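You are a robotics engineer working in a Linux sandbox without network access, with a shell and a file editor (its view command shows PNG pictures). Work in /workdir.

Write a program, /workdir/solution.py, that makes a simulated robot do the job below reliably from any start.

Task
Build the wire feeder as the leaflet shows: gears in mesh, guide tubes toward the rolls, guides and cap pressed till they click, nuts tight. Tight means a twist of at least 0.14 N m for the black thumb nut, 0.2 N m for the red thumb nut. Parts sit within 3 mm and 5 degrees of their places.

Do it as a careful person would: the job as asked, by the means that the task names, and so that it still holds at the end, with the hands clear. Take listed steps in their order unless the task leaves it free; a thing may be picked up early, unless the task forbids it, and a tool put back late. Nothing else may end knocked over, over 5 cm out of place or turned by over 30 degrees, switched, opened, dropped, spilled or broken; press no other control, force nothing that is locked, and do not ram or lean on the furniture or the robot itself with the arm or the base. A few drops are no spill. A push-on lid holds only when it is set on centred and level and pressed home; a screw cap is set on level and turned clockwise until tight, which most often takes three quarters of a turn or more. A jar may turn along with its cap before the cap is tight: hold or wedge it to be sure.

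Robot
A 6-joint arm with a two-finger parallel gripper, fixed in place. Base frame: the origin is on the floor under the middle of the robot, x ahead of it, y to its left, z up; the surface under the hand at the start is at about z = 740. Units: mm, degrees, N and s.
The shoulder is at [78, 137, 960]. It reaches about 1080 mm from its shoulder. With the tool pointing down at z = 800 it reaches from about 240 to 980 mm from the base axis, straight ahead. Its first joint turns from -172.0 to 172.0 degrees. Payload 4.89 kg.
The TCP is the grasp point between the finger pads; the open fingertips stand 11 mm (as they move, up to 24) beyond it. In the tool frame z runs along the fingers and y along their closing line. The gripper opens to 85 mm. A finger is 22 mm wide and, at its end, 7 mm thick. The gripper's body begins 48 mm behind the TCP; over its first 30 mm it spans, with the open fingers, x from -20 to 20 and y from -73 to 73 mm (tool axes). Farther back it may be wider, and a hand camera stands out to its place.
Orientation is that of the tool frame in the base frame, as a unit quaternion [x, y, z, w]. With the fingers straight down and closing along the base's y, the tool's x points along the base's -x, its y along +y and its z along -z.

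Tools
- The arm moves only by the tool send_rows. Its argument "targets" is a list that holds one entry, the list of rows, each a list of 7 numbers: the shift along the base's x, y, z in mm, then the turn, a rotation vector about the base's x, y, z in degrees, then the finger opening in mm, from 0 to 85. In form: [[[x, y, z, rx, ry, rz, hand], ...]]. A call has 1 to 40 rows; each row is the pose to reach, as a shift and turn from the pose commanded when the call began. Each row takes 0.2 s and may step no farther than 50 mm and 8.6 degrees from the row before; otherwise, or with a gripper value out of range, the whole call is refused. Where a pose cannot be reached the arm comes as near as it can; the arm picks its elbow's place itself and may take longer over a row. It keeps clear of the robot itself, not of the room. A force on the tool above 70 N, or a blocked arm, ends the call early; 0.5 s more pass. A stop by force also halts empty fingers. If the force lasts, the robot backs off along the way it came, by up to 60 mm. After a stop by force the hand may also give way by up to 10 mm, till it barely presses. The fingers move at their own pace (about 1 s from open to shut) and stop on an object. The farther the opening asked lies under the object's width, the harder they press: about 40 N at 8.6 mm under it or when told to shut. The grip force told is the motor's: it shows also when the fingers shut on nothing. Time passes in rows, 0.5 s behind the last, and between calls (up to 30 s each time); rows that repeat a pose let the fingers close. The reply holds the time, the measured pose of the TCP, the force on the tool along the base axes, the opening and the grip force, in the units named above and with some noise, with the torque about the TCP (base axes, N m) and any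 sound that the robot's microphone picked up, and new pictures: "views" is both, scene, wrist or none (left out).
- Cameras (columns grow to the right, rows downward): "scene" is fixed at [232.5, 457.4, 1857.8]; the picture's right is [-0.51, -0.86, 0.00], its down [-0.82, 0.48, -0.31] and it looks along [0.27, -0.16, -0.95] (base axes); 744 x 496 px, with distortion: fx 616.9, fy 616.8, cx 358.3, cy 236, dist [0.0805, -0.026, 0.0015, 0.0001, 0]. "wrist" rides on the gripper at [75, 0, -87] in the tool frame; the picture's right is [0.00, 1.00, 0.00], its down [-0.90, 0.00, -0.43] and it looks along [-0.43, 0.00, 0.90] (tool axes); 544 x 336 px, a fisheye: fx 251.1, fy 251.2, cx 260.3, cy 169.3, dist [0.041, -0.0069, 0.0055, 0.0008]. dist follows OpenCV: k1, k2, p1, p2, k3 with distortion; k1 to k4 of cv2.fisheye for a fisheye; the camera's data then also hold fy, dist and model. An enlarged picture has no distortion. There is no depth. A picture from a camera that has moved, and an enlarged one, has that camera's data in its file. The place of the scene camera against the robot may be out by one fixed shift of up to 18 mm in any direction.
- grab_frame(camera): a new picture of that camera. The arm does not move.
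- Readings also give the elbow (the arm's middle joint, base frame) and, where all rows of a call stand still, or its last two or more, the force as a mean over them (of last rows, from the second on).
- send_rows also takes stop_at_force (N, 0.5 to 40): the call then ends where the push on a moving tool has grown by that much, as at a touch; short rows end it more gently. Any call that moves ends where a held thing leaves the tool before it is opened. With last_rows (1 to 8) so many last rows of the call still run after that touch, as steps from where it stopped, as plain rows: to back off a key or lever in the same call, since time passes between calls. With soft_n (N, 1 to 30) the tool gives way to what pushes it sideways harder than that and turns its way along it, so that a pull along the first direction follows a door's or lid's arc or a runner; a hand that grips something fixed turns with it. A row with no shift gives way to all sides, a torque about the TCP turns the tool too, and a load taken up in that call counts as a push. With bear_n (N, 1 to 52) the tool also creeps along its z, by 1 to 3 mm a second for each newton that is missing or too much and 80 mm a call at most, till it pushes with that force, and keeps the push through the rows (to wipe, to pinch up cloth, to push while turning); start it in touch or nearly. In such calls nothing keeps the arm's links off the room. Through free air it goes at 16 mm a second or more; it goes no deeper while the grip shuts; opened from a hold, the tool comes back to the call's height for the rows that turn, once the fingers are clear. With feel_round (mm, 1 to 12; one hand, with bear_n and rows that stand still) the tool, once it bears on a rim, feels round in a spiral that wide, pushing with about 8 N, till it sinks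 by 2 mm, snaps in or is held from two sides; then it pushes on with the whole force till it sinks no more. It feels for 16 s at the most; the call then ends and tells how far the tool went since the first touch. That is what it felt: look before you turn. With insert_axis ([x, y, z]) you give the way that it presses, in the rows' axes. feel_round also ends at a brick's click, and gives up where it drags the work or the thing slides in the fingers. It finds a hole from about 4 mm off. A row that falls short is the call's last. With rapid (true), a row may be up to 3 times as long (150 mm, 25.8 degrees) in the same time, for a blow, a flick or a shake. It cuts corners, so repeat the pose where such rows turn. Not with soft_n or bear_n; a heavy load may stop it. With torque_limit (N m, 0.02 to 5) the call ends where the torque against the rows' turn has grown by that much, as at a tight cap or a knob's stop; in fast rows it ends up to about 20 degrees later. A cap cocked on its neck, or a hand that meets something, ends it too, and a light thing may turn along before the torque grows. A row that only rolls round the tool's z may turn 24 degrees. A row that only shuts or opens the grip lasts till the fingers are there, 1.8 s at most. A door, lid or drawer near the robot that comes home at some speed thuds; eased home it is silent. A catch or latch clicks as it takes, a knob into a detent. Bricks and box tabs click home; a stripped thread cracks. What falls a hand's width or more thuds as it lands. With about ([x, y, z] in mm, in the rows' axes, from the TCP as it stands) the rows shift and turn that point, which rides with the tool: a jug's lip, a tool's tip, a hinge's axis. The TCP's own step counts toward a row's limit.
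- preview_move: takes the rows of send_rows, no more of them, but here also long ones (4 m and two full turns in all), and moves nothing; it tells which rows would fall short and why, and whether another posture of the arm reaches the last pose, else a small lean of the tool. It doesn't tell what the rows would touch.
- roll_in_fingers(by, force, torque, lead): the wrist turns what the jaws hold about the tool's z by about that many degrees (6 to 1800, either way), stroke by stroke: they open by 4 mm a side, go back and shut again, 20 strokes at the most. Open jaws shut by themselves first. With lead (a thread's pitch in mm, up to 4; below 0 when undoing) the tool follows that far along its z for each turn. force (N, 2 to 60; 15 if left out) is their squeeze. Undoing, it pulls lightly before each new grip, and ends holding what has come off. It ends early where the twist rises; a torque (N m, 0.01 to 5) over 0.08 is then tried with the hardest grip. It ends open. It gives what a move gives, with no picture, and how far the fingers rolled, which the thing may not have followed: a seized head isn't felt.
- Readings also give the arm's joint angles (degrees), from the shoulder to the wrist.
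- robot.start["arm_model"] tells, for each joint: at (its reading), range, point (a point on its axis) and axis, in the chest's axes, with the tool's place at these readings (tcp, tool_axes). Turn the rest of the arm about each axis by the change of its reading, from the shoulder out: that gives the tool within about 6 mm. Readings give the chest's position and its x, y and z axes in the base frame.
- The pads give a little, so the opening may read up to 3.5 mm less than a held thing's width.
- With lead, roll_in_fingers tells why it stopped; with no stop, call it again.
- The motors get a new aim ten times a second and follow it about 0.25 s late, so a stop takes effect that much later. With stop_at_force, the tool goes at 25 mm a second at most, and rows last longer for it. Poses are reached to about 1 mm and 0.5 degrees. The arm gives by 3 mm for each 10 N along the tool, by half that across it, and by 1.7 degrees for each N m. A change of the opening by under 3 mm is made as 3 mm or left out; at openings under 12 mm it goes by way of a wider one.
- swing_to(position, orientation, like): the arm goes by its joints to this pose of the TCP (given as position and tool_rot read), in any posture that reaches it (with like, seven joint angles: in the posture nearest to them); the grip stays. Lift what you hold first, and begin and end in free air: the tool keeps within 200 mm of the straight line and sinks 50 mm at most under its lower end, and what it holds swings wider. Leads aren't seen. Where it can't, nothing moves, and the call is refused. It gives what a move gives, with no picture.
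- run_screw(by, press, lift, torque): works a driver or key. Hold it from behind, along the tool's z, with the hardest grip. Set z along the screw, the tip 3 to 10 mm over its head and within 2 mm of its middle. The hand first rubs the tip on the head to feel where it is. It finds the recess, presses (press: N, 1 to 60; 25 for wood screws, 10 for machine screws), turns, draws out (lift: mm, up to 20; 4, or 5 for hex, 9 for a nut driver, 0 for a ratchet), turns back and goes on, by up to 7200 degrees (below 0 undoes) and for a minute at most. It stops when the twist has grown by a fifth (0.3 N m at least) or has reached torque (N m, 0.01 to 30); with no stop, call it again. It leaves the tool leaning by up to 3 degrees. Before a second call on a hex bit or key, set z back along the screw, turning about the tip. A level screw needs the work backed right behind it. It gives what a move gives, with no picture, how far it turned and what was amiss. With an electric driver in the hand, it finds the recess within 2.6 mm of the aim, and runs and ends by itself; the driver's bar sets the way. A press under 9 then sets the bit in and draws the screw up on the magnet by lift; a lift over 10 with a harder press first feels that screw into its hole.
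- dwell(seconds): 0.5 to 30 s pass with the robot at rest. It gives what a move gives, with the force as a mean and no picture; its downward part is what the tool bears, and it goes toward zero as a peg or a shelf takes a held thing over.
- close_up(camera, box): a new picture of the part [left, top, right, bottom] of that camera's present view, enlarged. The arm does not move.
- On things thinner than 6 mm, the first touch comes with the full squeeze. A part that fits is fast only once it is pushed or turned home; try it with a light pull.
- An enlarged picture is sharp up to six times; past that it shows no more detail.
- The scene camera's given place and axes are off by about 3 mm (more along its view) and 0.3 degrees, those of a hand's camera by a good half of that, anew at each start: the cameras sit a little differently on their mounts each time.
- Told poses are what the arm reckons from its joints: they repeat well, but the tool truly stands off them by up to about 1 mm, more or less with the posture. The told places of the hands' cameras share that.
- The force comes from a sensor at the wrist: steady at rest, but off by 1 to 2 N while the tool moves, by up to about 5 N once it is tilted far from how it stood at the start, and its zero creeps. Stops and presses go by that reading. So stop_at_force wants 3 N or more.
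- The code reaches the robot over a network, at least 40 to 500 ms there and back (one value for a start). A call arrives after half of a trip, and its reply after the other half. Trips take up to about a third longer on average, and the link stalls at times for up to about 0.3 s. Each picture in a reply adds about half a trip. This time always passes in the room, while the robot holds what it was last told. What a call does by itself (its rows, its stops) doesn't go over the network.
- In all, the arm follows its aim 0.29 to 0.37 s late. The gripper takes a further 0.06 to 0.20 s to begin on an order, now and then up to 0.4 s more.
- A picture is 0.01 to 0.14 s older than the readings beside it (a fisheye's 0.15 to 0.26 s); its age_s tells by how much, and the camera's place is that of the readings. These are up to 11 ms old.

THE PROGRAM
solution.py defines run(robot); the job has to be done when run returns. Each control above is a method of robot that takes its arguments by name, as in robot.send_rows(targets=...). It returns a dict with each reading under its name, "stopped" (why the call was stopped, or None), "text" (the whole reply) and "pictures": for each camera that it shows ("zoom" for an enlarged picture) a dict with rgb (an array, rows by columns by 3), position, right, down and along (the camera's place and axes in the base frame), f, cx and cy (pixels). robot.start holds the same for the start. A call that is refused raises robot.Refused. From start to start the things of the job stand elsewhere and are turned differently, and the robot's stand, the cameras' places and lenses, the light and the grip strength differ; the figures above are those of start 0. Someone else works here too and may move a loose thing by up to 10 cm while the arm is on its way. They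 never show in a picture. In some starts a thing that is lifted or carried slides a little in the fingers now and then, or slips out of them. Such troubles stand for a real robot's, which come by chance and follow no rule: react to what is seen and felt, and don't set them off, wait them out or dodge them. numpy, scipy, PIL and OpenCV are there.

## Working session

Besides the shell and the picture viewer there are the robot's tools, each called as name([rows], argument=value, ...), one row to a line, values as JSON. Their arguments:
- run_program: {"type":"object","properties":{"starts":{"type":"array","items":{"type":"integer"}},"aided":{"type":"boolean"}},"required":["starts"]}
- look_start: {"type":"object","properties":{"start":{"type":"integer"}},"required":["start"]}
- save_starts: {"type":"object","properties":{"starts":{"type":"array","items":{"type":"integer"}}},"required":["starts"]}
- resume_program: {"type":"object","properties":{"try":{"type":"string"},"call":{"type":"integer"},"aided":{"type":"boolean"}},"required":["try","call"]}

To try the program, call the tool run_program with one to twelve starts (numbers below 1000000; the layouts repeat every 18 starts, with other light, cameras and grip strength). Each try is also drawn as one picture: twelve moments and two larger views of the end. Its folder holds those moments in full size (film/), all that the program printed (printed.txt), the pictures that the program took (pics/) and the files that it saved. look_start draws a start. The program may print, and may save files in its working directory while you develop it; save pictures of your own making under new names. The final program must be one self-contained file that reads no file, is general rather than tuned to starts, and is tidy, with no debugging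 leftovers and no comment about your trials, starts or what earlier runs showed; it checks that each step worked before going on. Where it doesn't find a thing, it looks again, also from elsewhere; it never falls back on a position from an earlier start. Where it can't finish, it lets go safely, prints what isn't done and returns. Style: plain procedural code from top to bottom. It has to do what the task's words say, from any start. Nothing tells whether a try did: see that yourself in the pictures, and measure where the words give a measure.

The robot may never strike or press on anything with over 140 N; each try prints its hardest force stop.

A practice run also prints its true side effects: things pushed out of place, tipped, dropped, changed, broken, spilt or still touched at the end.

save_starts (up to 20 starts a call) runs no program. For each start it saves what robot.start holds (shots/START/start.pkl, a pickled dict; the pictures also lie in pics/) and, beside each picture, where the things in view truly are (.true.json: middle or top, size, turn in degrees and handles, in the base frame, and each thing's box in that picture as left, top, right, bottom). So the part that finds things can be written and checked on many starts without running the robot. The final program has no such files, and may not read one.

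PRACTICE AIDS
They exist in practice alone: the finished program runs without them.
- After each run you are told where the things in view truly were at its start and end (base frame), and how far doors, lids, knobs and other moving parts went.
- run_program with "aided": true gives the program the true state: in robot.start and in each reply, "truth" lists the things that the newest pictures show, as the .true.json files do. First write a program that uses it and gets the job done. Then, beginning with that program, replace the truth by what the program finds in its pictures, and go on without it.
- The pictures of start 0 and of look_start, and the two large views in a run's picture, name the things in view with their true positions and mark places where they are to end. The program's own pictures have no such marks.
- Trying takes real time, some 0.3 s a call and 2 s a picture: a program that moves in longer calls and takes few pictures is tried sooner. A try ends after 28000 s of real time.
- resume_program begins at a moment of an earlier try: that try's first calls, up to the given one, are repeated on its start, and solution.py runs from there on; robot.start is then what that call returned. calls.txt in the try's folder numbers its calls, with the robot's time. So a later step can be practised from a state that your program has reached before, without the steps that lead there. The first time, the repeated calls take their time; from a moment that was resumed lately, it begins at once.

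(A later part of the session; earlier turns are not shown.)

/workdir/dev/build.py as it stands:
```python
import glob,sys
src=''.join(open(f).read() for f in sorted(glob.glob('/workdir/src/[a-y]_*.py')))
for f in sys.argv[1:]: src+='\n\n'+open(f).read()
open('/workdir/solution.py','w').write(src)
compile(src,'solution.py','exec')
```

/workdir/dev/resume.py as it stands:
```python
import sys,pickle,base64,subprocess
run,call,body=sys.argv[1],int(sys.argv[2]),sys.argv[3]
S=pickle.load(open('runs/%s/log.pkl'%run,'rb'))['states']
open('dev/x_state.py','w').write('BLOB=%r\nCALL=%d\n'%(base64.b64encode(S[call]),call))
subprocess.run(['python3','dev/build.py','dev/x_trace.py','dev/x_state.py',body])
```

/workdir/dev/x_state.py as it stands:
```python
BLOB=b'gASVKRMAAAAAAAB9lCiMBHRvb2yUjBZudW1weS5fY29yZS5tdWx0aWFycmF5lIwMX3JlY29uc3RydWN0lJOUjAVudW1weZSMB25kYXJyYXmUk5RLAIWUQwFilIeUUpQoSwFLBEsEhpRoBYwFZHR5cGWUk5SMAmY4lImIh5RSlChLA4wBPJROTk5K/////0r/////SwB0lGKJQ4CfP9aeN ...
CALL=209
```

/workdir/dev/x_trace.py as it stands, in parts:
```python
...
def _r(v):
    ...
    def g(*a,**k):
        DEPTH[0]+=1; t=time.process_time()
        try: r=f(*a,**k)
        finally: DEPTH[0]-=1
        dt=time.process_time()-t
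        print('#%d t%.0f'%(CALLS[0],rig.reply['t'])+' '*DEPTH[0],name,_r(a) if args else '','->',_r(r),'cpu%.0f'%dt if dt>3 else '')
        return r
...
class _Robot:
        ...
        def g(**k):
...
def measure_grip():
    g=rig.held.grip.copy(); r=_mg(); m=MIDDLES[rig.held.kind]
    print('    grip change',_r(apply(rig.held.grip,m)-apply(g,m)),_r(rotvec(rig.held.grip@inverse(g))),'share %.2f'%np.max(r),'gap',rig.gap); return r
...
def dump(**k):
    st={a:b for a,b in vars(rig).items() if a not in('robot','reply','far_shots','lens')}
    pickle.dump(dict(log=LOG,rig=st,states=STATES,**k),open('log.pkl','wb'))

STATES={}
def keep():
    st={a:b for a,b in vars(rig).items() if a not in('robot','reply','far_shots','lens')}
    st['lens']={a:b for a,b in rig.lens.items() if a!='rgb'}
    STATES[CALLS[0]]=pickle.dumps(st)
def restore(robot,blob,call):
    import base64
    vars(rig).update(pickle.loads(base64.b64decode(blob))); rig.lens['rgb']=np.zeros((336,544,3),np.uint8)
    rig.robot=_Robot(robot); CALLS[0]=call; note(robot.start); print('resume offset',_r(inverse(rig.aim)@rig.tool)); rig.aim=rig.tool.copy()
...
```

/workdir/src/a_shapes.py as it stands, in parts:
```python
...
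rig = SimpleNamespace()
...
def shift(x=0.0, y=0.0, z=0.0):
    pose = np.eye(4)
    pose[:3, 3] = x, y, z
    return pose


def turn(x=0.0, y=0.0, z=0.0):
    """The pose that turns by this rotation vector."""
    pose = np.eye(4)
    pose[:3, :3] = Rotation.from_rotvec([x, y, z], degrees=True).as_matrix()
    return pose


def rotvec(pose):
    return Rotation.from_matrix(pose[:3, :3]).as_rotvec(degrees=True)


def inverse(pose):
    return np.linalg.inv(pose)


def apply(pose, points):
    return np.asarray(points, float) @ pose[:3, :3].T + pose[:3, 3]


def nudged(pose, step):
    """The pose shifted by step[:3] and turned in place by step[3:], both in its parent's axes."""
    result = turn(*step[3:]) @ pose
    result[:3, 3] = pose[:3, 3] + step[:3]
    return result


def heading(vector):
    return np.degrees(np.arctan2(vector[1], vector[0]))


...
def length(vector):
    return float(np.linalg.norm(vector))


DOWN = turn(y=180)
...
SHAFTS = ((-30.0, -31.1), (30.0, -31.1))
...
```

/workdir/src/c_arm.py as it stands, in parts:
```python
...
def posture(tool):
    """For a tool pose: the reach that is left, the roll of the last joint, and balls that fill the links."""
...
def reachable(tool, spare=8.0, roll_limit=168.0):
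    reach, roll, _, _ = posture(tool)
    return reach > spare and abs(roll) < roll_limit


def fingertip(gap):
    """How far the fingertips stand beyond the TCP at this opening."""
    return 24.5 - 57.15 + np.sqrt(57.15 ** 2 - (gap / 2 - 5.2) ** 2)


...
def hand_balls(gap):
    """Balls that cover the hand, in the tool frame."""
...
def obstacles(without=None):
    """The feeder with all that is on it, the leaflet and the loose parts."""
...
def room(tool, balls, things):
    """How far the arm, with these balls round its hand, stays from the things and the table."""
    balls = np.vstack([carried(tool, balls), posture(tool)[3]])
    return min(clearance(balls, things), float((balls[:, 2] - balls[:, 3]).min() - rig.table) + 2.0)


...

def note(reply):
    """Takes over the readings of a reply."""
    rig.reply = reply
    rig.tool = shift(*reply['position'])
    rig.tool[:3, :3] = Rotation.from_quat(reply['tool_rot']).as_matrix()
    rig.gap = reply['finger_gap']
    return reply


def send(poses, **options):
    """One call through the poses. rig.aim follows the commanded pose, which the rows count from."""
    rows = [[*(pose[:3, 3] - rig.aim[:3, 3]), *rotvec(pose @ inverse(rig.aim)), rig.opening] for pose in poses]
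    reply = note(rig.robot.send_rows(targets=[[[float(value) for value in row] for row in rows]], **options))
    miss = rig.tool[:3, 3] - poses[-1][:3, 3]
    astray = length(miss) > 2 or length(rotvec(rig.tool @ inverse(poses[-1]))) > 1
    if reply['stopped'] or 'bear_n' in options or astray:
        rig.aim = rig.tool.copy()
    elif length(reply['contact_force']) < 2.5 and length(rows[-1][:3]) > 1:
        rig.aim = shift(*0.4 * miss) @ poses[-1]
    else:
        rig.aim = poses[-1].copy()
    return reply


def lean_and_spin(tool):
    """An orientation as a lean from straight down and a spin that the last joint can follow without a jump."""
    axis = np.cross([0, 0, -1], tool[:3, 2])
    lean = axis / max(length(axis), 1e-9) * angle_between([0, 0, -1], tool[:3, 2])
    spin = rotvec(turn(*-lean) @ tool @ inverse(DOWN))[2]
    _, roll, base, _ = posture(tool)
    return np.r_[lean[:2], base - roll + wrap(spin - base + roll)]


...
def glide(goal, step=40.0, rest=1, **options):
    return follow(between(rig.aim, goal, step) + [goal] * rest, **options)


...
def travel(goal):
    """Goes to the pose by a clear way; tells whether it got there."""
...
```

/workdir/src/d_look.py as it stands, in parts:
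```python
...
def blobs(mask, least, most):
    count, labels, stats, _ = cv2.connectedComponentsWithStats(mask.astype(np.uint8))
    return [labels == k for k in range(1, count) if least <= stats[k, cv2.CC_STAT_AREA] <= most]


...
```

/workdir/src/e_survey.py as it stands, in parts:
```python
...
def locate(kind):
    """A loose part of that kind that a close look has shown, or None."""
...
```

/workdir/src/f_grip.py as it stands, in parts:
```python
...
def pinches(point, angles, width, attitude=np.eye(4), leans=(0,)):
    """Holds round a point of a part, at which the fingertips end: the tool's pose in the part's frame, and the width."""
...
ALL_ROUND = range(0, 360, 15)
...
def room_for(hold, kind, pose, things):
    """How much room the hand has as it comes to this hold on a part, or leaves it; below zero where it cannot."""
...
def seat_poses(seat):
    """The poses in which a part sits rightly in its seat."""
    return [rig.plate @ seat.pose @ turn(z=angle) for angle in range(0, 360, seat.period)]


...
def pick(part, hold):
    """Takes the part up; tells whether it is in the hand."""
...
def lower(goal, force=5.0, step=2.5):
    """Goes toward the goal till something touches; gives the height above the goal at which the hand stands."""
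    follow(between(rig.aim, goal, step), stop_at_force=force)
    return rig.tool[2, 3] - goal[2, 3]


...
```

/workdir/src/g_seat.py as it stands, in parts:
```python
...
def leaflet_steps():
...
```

```bash
cd /workdir && python3 - <<'E'
s=open('src/c_arm.py').read()
old=s[s.index("def send("):s.index("def lean_and_spin")]
new='''def send(poses, openings=None, **options):
    """One call through the poses. rig.aim follows the commanded pose, which the rows count from."""
    openings = openings or [rig.opening] * len(poses)
    rows = [[*(pose[:3, 3] - rig.aim[:3, 3]), *rotvec(pose @ inverse(rig.aim)), opening]
            for pose, opening in zip(poses, openings)]
    reply = note(rig.robot.send_rows(targets=[[[float(value) for value in row] for row in rows]], **options))
    aim, rig.opening = poses[-1], openings[-1]
    if reply['stopped']:
        path = [nudged(a, k * difference(b, a)) for a, b in zip([rig.aim] + poses, poses) for k in np.linspace(0, 1, 21)]
        aim = min(path, key=lambda pose: length(difference(rig.tool, pose)))
    if 'bear_n' in options:
        aim = aim @ shift(z=(inverse(aim) @ rig.tool)[2, 3] + GIVE * pushing())
    miss = difference(rig.tool, aim)
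    if 'feel_round' in options:
        aim = nudged(aim, miss * [1, 1, 0, 0, 0, 0])
    elif length(reply['contact_force']) < 2.5 and (length(miss[:3]) > 2 or length(miss[3:]) > 1):
        aim = rig.tool
    elif length(reply['contact_force']) < 2.5 and length(rows[-1][:3]) > 1:
        aim = shift(*0.4 * miss[:3]) @ aim
    rig.aim = aim.copy()
    return reply


def pushing():
    """The force with which the tool pushes along its fingers."""
    return -float(rig.tool[:3, 2] @ rig.reply['contact_force'])


'''
s=s.replace(old,new)
s=s.replace('''def note(reply):''','''GIVE = 0.3  # mm by which the arm yields for each newton along the tool


def note(reply):''')
open('src/c_arm.py','w').write(s)
s=open('src/a_shapes.py').read()
s=s.replace('''def heading(vector):''','''def difference(pose, other):
    """The step that nudges the other pose to this one."""
    return np.r_[pose[:3, 3] - other[:3, 3], rotvec(pose @ inverse(other))]


def heading(vector):''')
open('src/a_shapes.py','w').write(s)
E
cat > dev/x_r3.py <<'E'
def stroke_range(tool_at, things):
    balls=hand_balls(32)
    middle=posture(tool_at(0))[1]
    angles=[middle-roll for roll in range(-160,161,4)]
    clear=np.array([room(tool_at(a),balls,things)>0.5 for a in angles])
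    runs=[np.flatnonzero(b) for b in blobs(clear[None],1,1000)]
    best=max(runs,key=len)
    return angles[best[0]],angles[best[-1]]
def run(robot):
    restore(robot,BLOB,CALL)
    try:
        seat=leaflet_steps()[9]
        part=locate(seat.kind)
        holds=pinches((0,0,10),ALL_ROUND,26)
        hold=min([h for h in holds if room_for(h,part.kind,part.pose,obstacles(part))>3],key=lambda h:abs(posture(part.pose@h.tool)[1]))
        pick(part,hold); held=rig.held
        goal=min([g for g in seat_poses(seat) if reachable(g@hold.tool,8,160)],key=lambda g:posture(g@hold.tool)[1])
        above=shift(z=10)@goal
        travel(shift(z=8)@above@inverse(held.grip)); g0=held.grip.copy(); measure_grip()
        off=held.grip[:3,3]-g0[:3,3]; held.grip=shift(0,off[1],max(off[0]-.5,0)/.8)@g0
        glide(above@inverse(held.grip))
        def foot(): return _r(apply(inverse(rig.plate),(rig.tool@held.grip)[:3,3]))+' roll %.0f'%rig.reply['joint angles'][-1]
        lower(goal@inverse(held.grip),4,1.5); print(foot())
        z=apply(inverse(rig.plate),(rig.tool@held.grip)[:3,3])[2]
        axis=rig.plate@shift(*seat.pose[:2,3])
        start=rig.aim.copy(); pivot=shift(*axis[:3,3])
        send([shift(z=-1-a/360)@pivot@turn(z=-a)@inverse(pivot)@start for a in range(0,301,20)],torque_limit=0.1); print(foot())
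        z-=300/360
        things=obstacles()
        def tool_at(a,z): return axis@shift(z=z+12)@turn(z=a)@DOWN@shift(0,-off[1],-fingertip(26))
        first=True
        for k in range(40):
            a,b=stroke_range(lambda a:tool_at(a,z-.9),things)
            if not first and b<a-100: pass
            up=tool_at(a,z); cur=rig.aim
            n=int(abs(posture(cur)[1]-posture(up)[1])//22)+1; a0=a+posture(up)[1]-posture(cur)[1]
            back=[cur]*1+[tool_at(t,z+(3 if first else 0)) for t in np.linspace(a0,a,n+1)]+[up,up]
            send(back,[32]*(len(back)-1)+[0]); first=False
            m0=rig.reply['moment'][2]
            rate=20 if z>22.6 else 6
            angles=np.linspace(a,b,int((a-b)//rate)+2)[1:]
            r=send([tool_at(t,z-(a-t)/360) for t in angles],torque_limit=0.08)
            done=r['joint angles'][-1]-posture(up)[1]; z-=done/360
            print('stroke',k,round(a-b),round(done),'z %.2f'%z,'m0',m0)
            if r['stopped']: break
        keep()
        a-=done
        for k in range(25):
            a-=2; r=send([tool_at(a,z)]*2); print(k*2+2,r['joint angles'][-1],r['moment'][2],r['contact_force'],[l for l in r['text'].split('\n') if 'heard' in l])
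    finally: dump(); print(list(STATES))
E
python3 dev/resume.py 015_start4 209 dev/x_r3.py
```

```text
(no output)
```

resume_program(try="015_start4", call=209)

```text
start 4: the program ran to its end; ended at 557 s after 65 calls; force stops 0; side effects: feeder nut is still touched; picture: runs/020_start4/film.png
truly, at the start (base frame, mm): black pinion middle [857.0, 245.0, 750.0], turned 176.0 degrees; cream gear middle [571.0, -84.0, 750.0], turned -52.0 degrees; steel feed roll middle [672.0, -393.0, 746.0], turned -56.0 degrees; green pressure arm middle [684.0, -496.0, 753.0], turned -140.0 degrees; cream gear middle [613.0, 340.0, 750.0], turned 33.0 degrees; steel feed roll middle [783.0, -302.0, 746.0], turned -149.0 degrees; green pressure arm middle [505.0, -186.0, 753.0], turned 169.0 degrees; black thumb nut middle [697.0, -313.0, 748.0], turned 71.0 degrees; red thumb nut middle [899.0, -288.0, 748.0], turned 143.0 degrees; black thumb nut middle [836.0, -364.0, 748.0], turned -131.0 degrees; red thumb nut middle [768.0, -464.0, 748.0], turned 178.0 degrees; white inlet guide middle [789.0, 130.0, 749.0], turned 165.0 degrees; blue centre guide middle [542.0, 103.0, 749.0], turned 101.0 degrees; brass outlet guide middle [738.0, 194.0, 749.0], turned 87.0 degrees; yellow shaft cap middle [577.0, -10.0, 747.0], turned 6.0 degrees; wire feeder body middle [725.0, -108.0, 783.0], turned -90.0 degrees
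truly, at the end (base frame, mm): black pinion middle [680.0, -85.0, 810.0], turned 90.0 degrees; cream gear middle [693.0, -55.0, 810.0], turned -46.0 degrees; steel feed roll middle [693.0, -115.0, 814.0], turned -43.0 degrees; green pressure arm middle [684.0, -496.0, 753.0], turned -140.0 degrees; cream gear middle [693.0, -115.0, 810.0], turned -43.0 degrees; steel feed roll middle [692.0, -55.0, 814.0], turned -136.0 degrees; green pressure arm middle [505.0, -186.0, 753.0], turned 169.0 degrees; black thumb nut middle [697.0, -313.0, 748.0], turned 71.0 degrees; red thumb nut middle [899.0, -288.0, 748.0], turned 143.0 degrees; black thumb nut middle [693.0, -55.0, 829.0], turned -111.0 degrees; red thumb nut middle [768.0, -464.0, 748.0], turned 178.0 degrees; white inlet guide middle [712.0, -18.0, 812.0], turned -90.0 degrees; blue centre guide middle [712.0, -85.0, 812.0], turned -90.0 degrees; brass outlet guide middle [730.0, -153.0, 807.0], turned -92.0 degrees; yellow shaft cap middle [680.0, -85.0, 827.0], turned -9.0 degrees; wire feeder body middle [724.0, -108.0, 783.0], turned -90.0 degrees
t': 0.08} [-30.3 -31.5 61.1] F [-1.3, 1.2, -0.7] M [-0.1, -0.11, 0.04] gap 25.7 | 
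stroke 3 104 104 z 24.71 m0 0.01
   #231 send_rows {'torque_limit': 0.08} [-30.3 -31.9 60.8] F [-1.3, 1.7, 2.3] M [-0.07, -0.13, 0.03] gap 26.0 | 
stroke 4 104 104 z 24.42 m0 0.0
   #233 send_rows {'torque_limit': 0.08} [-30.4 -31.5 60.6] F [-0.9, 0.0, -0.5] M [0.07, -0.09, 0.05] gap 26.0 | 
stroke 5 104 104 z 24.13 m0 0.0
   #235 send_rows {'torque_limit': 0.08} [-30.1 -31.4 60.0] F [-1.7, 1.2, 1.7] M [-0.02, -0.14, 0.04] gap 25.7 | 
stroke 6 104 104 z 23.84 m0 -0.01
   #237 send_rows {'torque_limit': 0.08} [-30.6 -31.1 59.6] F [-1.5, 1.2, -0.8] M [-0.06, -0.17, 0.03] gap 26.0 | 
stroke 7 104 104 z 23.55 m0 0.01
   #239 send_rows {'torque_limit': 0.08} [-30.5 -31.0 59.6] F [-1.6, 1.0, 2.3] M [-0.17, -0.26, 0.0] gap 25.7 | 
stroke 8 104 104 z 23.26 m0 -0.02
   #241 send_rows {'torque_limit': 0.08} [-30.4 -31.2 58.9] F [1.1, 3.4, -0.6] M [-0.14, -0.15, 0.02] gap 25.7 | 
stroke 9 104 104 z 22.98 m0 0.01
   #243 send_rows {'torque_limit': 0.08} [-30.4 -31.3 58.9] F [-1.2, 1.3, -0.1] M [-0.1, -0.21, 0.03] gap 26.0 | 
stroke 10 104 104 z 22.69 m0 0.0
   #245 send_rows {'torque_limit': 0.08} [-30.3 -31.2 58.7] F [0.6, 2.7, 2.2] M [-0.01, -0.14, 0.03] gap 25.7 | 
stroke 11 104 104 z 22.40 m0 0.0
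   #247 send_rows {'torque_limit': 0.08} [-30.5 -31.3 58.1] F [-0.9, 0.9, 0.1] M [-0.06, -0.16, 0.02] gap 26.0 | 
stroke 12 104 104 z 22.11 m0 0.02
   #249 send_rows {'torque_limit': 0.08} [-30.2 -31.1 58.2] F [-0.5, 0.1, -0.2] M [0.02, -0.1, -0.1] gap 26.0 | stopped in row 11: the torque grew by the amount asked
stroke 13 104 56 z 21.96 m0 0.01
2 -79.1 0.08 [-1.0, -0.2, -0.9] []
4 -77.1 0.11 [-1.0, -0.2, 0.3] []
6 -75.1 0.13 [-0.8, -0.2, -0.2] []
8 -72.8 0.16 [-1.4, 0.2, 0.5] []
10 -71.0 0.16 [-1.4, 0.9, 0.5] []
12 -69.2 0.16 [-0.3, 0.0, 0.9] []
14 -66.9 0.0 [-1.6, 0.3, -0.7] []
16 -65.2 0.21 [-2.2, 0.2, -0.3] []
18 -62.1 0.26 [-1.7, 0.4, 0.6] []
20 -60.0 0.23 [-1.6, 0.0, 0.0] []
22 -58.4 0.21 [-1.2, 0.8, 0.1] []
24 -56.1 0.24 [-0.6, 0.0, 0.6] []
26 -54.2 0.28 [-1.0, 0.1, 0.1] []
28 -52.2 0.37 [-1.3, -0.1, 0.5] []
30 -50.3 0.38 [-0.8, 0.7, 0.1] []
32 -48.4 0.4 [-0.8, -0.2, -0.4] []
34 -46.3 0.34 [0.7, 2.4, 0.2] []
36 -44.3 0.33 [-1.2, -0.2, 0.0] []
38 -42.2 0.33 [-1.7, 0.1, 0.1] []
40 -40.1 0.31 [-1.5, 0.6, 0.2] []
42 -38.0 0.26 [-0.9, 0.5, 0.0] []
44 -35.8 0.25 [-1.3, 0.3, 0.3] []
46 -34.0 0.18 [0.9, 2.8, -0.7] []
48 -32.2 0.22 [-1.3, 0.4, -0.5] []
50 -30.1 0.28 [-1.4, 0.0, 0.0] []
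[249]
```

```bash
cd /workdir && cat > dev/x_r4.py <<'E'
def run(robot):
    restore(robot,BLOB,CALL)
    axis=rig.plate@shift(*SHAFTS[0]); pivot=shift(*axis[:3,3])
    def yaw():
        r=robot.grab_frame(camera='wrist'); t=[t for t in r['truth'] if t['name']=='black thumb nut' and t['centre'][2]>800] if isinstance(r['truth'],list) else r['truth']
        return (t[0]['yaw'],t[0]['centre'][2],{k:v for k,v in t[0].items() if k not in('name','centre','size','yaw','box','tilt','foot_top_z')}) if t else None
    print(yaw()); start=pivot@turn(z=45)@inverse(pivot)@rig.aim
    for lim in (0.12,0.17,0.22,0.22,0.3,0.3,0.5,0.7):
        cur=rig.aim; n=6
        send([cur]+[pivot@turn(z=t)@inverse(pivot)@start for t in np.linspace(-rotvec(start@inverse(cur))[2],0,n)]+[start,start],[32]*(n+2)+[0])
        y0=yaw(); j0=rig.reply['joint angles'][-1]; m0=rig.reply['moment'][2]
        r=robot.send_rows(targets=[[[0,0,0,0,0,-2.0*k,0] for k in range(1,41)]],torque_limit=lim); note(r); rig.aim=rig.tool.copy()
        ms=[robot.dwell(seconds=0.5)['moment'][2] for _ in range(4)]
        print('lim',lim,'before',y0,'after',yaw(),'turned %.1f'%(r['joint angles'][-1]-j0),'M',m0,r['moment'][2],ms,r['stopped'],[l for l in r['text'].split('\n') if 'heard' in l])
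E
python3 dev/resume.py 020_start4 249 dev/x_r4.py
```

```text
(no output)
```

resume_program(try="020_start4", call=249, aided=true)

```text
start 4: the program ran to its end; ended at 628 s after 65 calls; force stops 0; side effects: feeder nut is still touched; picture: runs/021_start4/film.png
truly, at the start (base frame, mm): black pinion middle [857.0, 245.0, 750.0], turned 176.0 degrees; cream gear middle [571.0, -84.0, 750.0], turned -52.0 degrees; steel feed roll middle [672.0, -393.0, 746.0], turned -56.0 degrees; green pressure arm middle [684.0, -496.0, 753.0], turned -140.0 degrees; cream gear middle [613.0, 340.0, 750.0], turned 33.0 degrees; steel feed roll middle [783.0, -302.0, 746.0], turned -149.0 degrees; green pressure arm middle [505.0, -186.0, 753.0], turned 169.0 degrees; black thumb nut middle [697.0, -313.0, 748.0], turned 71.0 degrees; red thumb nut middle [899.0, -288.0, 748.0], turned 143.0 degrees; black thumb nut middle [836.0, -364.0, 748.0], turned -131.0 degrees; red thumb nut middle [768.0, -464.0, 748.0], turned 178.0 degrees; white inlet guide middle [789.0, 130.0, 749.0], turned 165.0 degrees; blue centre guide middle [542.0, 103.0, 749.0], turned 101.0 degrees; brass outlet guide middle [738.0, 194.0, 749.0], turned 87.0 degrees; yellow shaft cap middle [577.0, -10.0, 747.0], turned 6.0 degrees; wire feeder body middle [725.0, -108.0, 783.0], turned -90.0 degrees
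truly, at the end (base frame, mm): black pinion middle [680.0, -85.0, 810.0], turned 90.0 degrees; cream gear middle [693.0, -55.0, 810.0], turned -46.0 degrees; steel feed roll middle [693.0, -115.0, 814.0], turned -43.0 degrees; green pressure arm middle [684.0, -496.0, 753.0], turned -140.0 degrees; cream gear middle [693.0, -115.0, 810.0], turned -43.0 degrees; steel feed roll middle [692.0, -55.0, 814.0], turned -136.0 degrees; green pressure arm middle [505.0, -186.0, 753.0], turned 169.0 degrees; black thumb nut middle [697.0, -313.0, 748.0], turned 71.0 degrees; red thumb nut middle [899.0, -288.0, 748.0], turned 143.0 degrees; black thumb nut middle [693.0, -55.0, 829.0], turned -111.0 degrees; red thumb nut middle [768.0, -464.0, 748.0], turned 178.0 degrees; white inlet guide middle [712.0, -18.0, 812.0], turned -90.0 degrees; blue centre guide middle [712.0, -85.0, 812.0], turned -90.0 degrees; brass outlet guide middle [730.0, -153.0, 807.0], turned -92.0 degrees; yellow shaft cap middle [680.0, -85.0, 827.0], turned -9.0 degrees; wire feeder body middle [724.0, -108.0, 783.0], turned -90.0 degrees
resume offset P(-0.3 -0.3 -0.1|-0.3 -0.2 -0.0)
(-89.0, 829.0, {})
lim 0.12 before (-89.0, 829.0, {}) after (-92.0, 829.0, {}) turned 2.7 M 0.01 -0.12 [-0.12, -0.11, -0.11, -0.1] stopped in row 3: the torque grew by the amount asked; the commanded pose is now the measured one []
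lim 0.17 before (-92.0, 829.0, {}) after (-97.0, 829.0, {}) turned 5.7 M -0.02 -0.07 [-0.1, -0.09, -0.09, -0.09] stopped in row 4: the torque grew by the amount asked; the commanded pose is now the measured one []
lim 0.22 before (-98.0, 829.0, {}) after (-101.0, 829.0, {}) turned 3.2 M 0.0 -0.21 [-0.12, -0.01, 0.01, 0.02] stopped in row 3: the torque grew by the amount asked; the commanded pose is now the measured one []
lim 0.22 before (-101.0, 829.0, {}) after (-105.0, 829.0, {}) turned 3.7 M -0.02 -0.24 [-0.23, -0.15, -0.07, 0.01] stopped in row 3: the torque grew by the amount asked; the commanded pose is now the measured one []
lim 0.3 before (-104.0, 829.0, {}) after (-110.0, 829.0, {}) turned 6.3 M -0.03 -0.05 [-0.06, -0.06, -0.06, -0.06] stopped in row 5: the torque grew by the amount asked; the commanded pose is now the measured one []
lim 0.3 before (-110.0, 829.0, {}) after (-110.0, 829.0, {}) turned 5.8 M -0.1 -0.25 [-0.26, -0.25, -0.24, -0.24] stopped in row 4: the torque grew by the amount asked; the commanded pose is now the measured one []
lim 0.5 before (-110.0, 829.0, {}) after (-111.0, 829.0, {}) turned 79.1 M -0.06 0.38 [0.36, 0.35, 0.35, 0.34] None []
lim 0.7 before (-110.0, 829.0, {}) after (-111.0, 829.0, {}) turned 79.3 M -0.03 0.37 [0.35, 0.35, 0.34, 0.33] None []
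```

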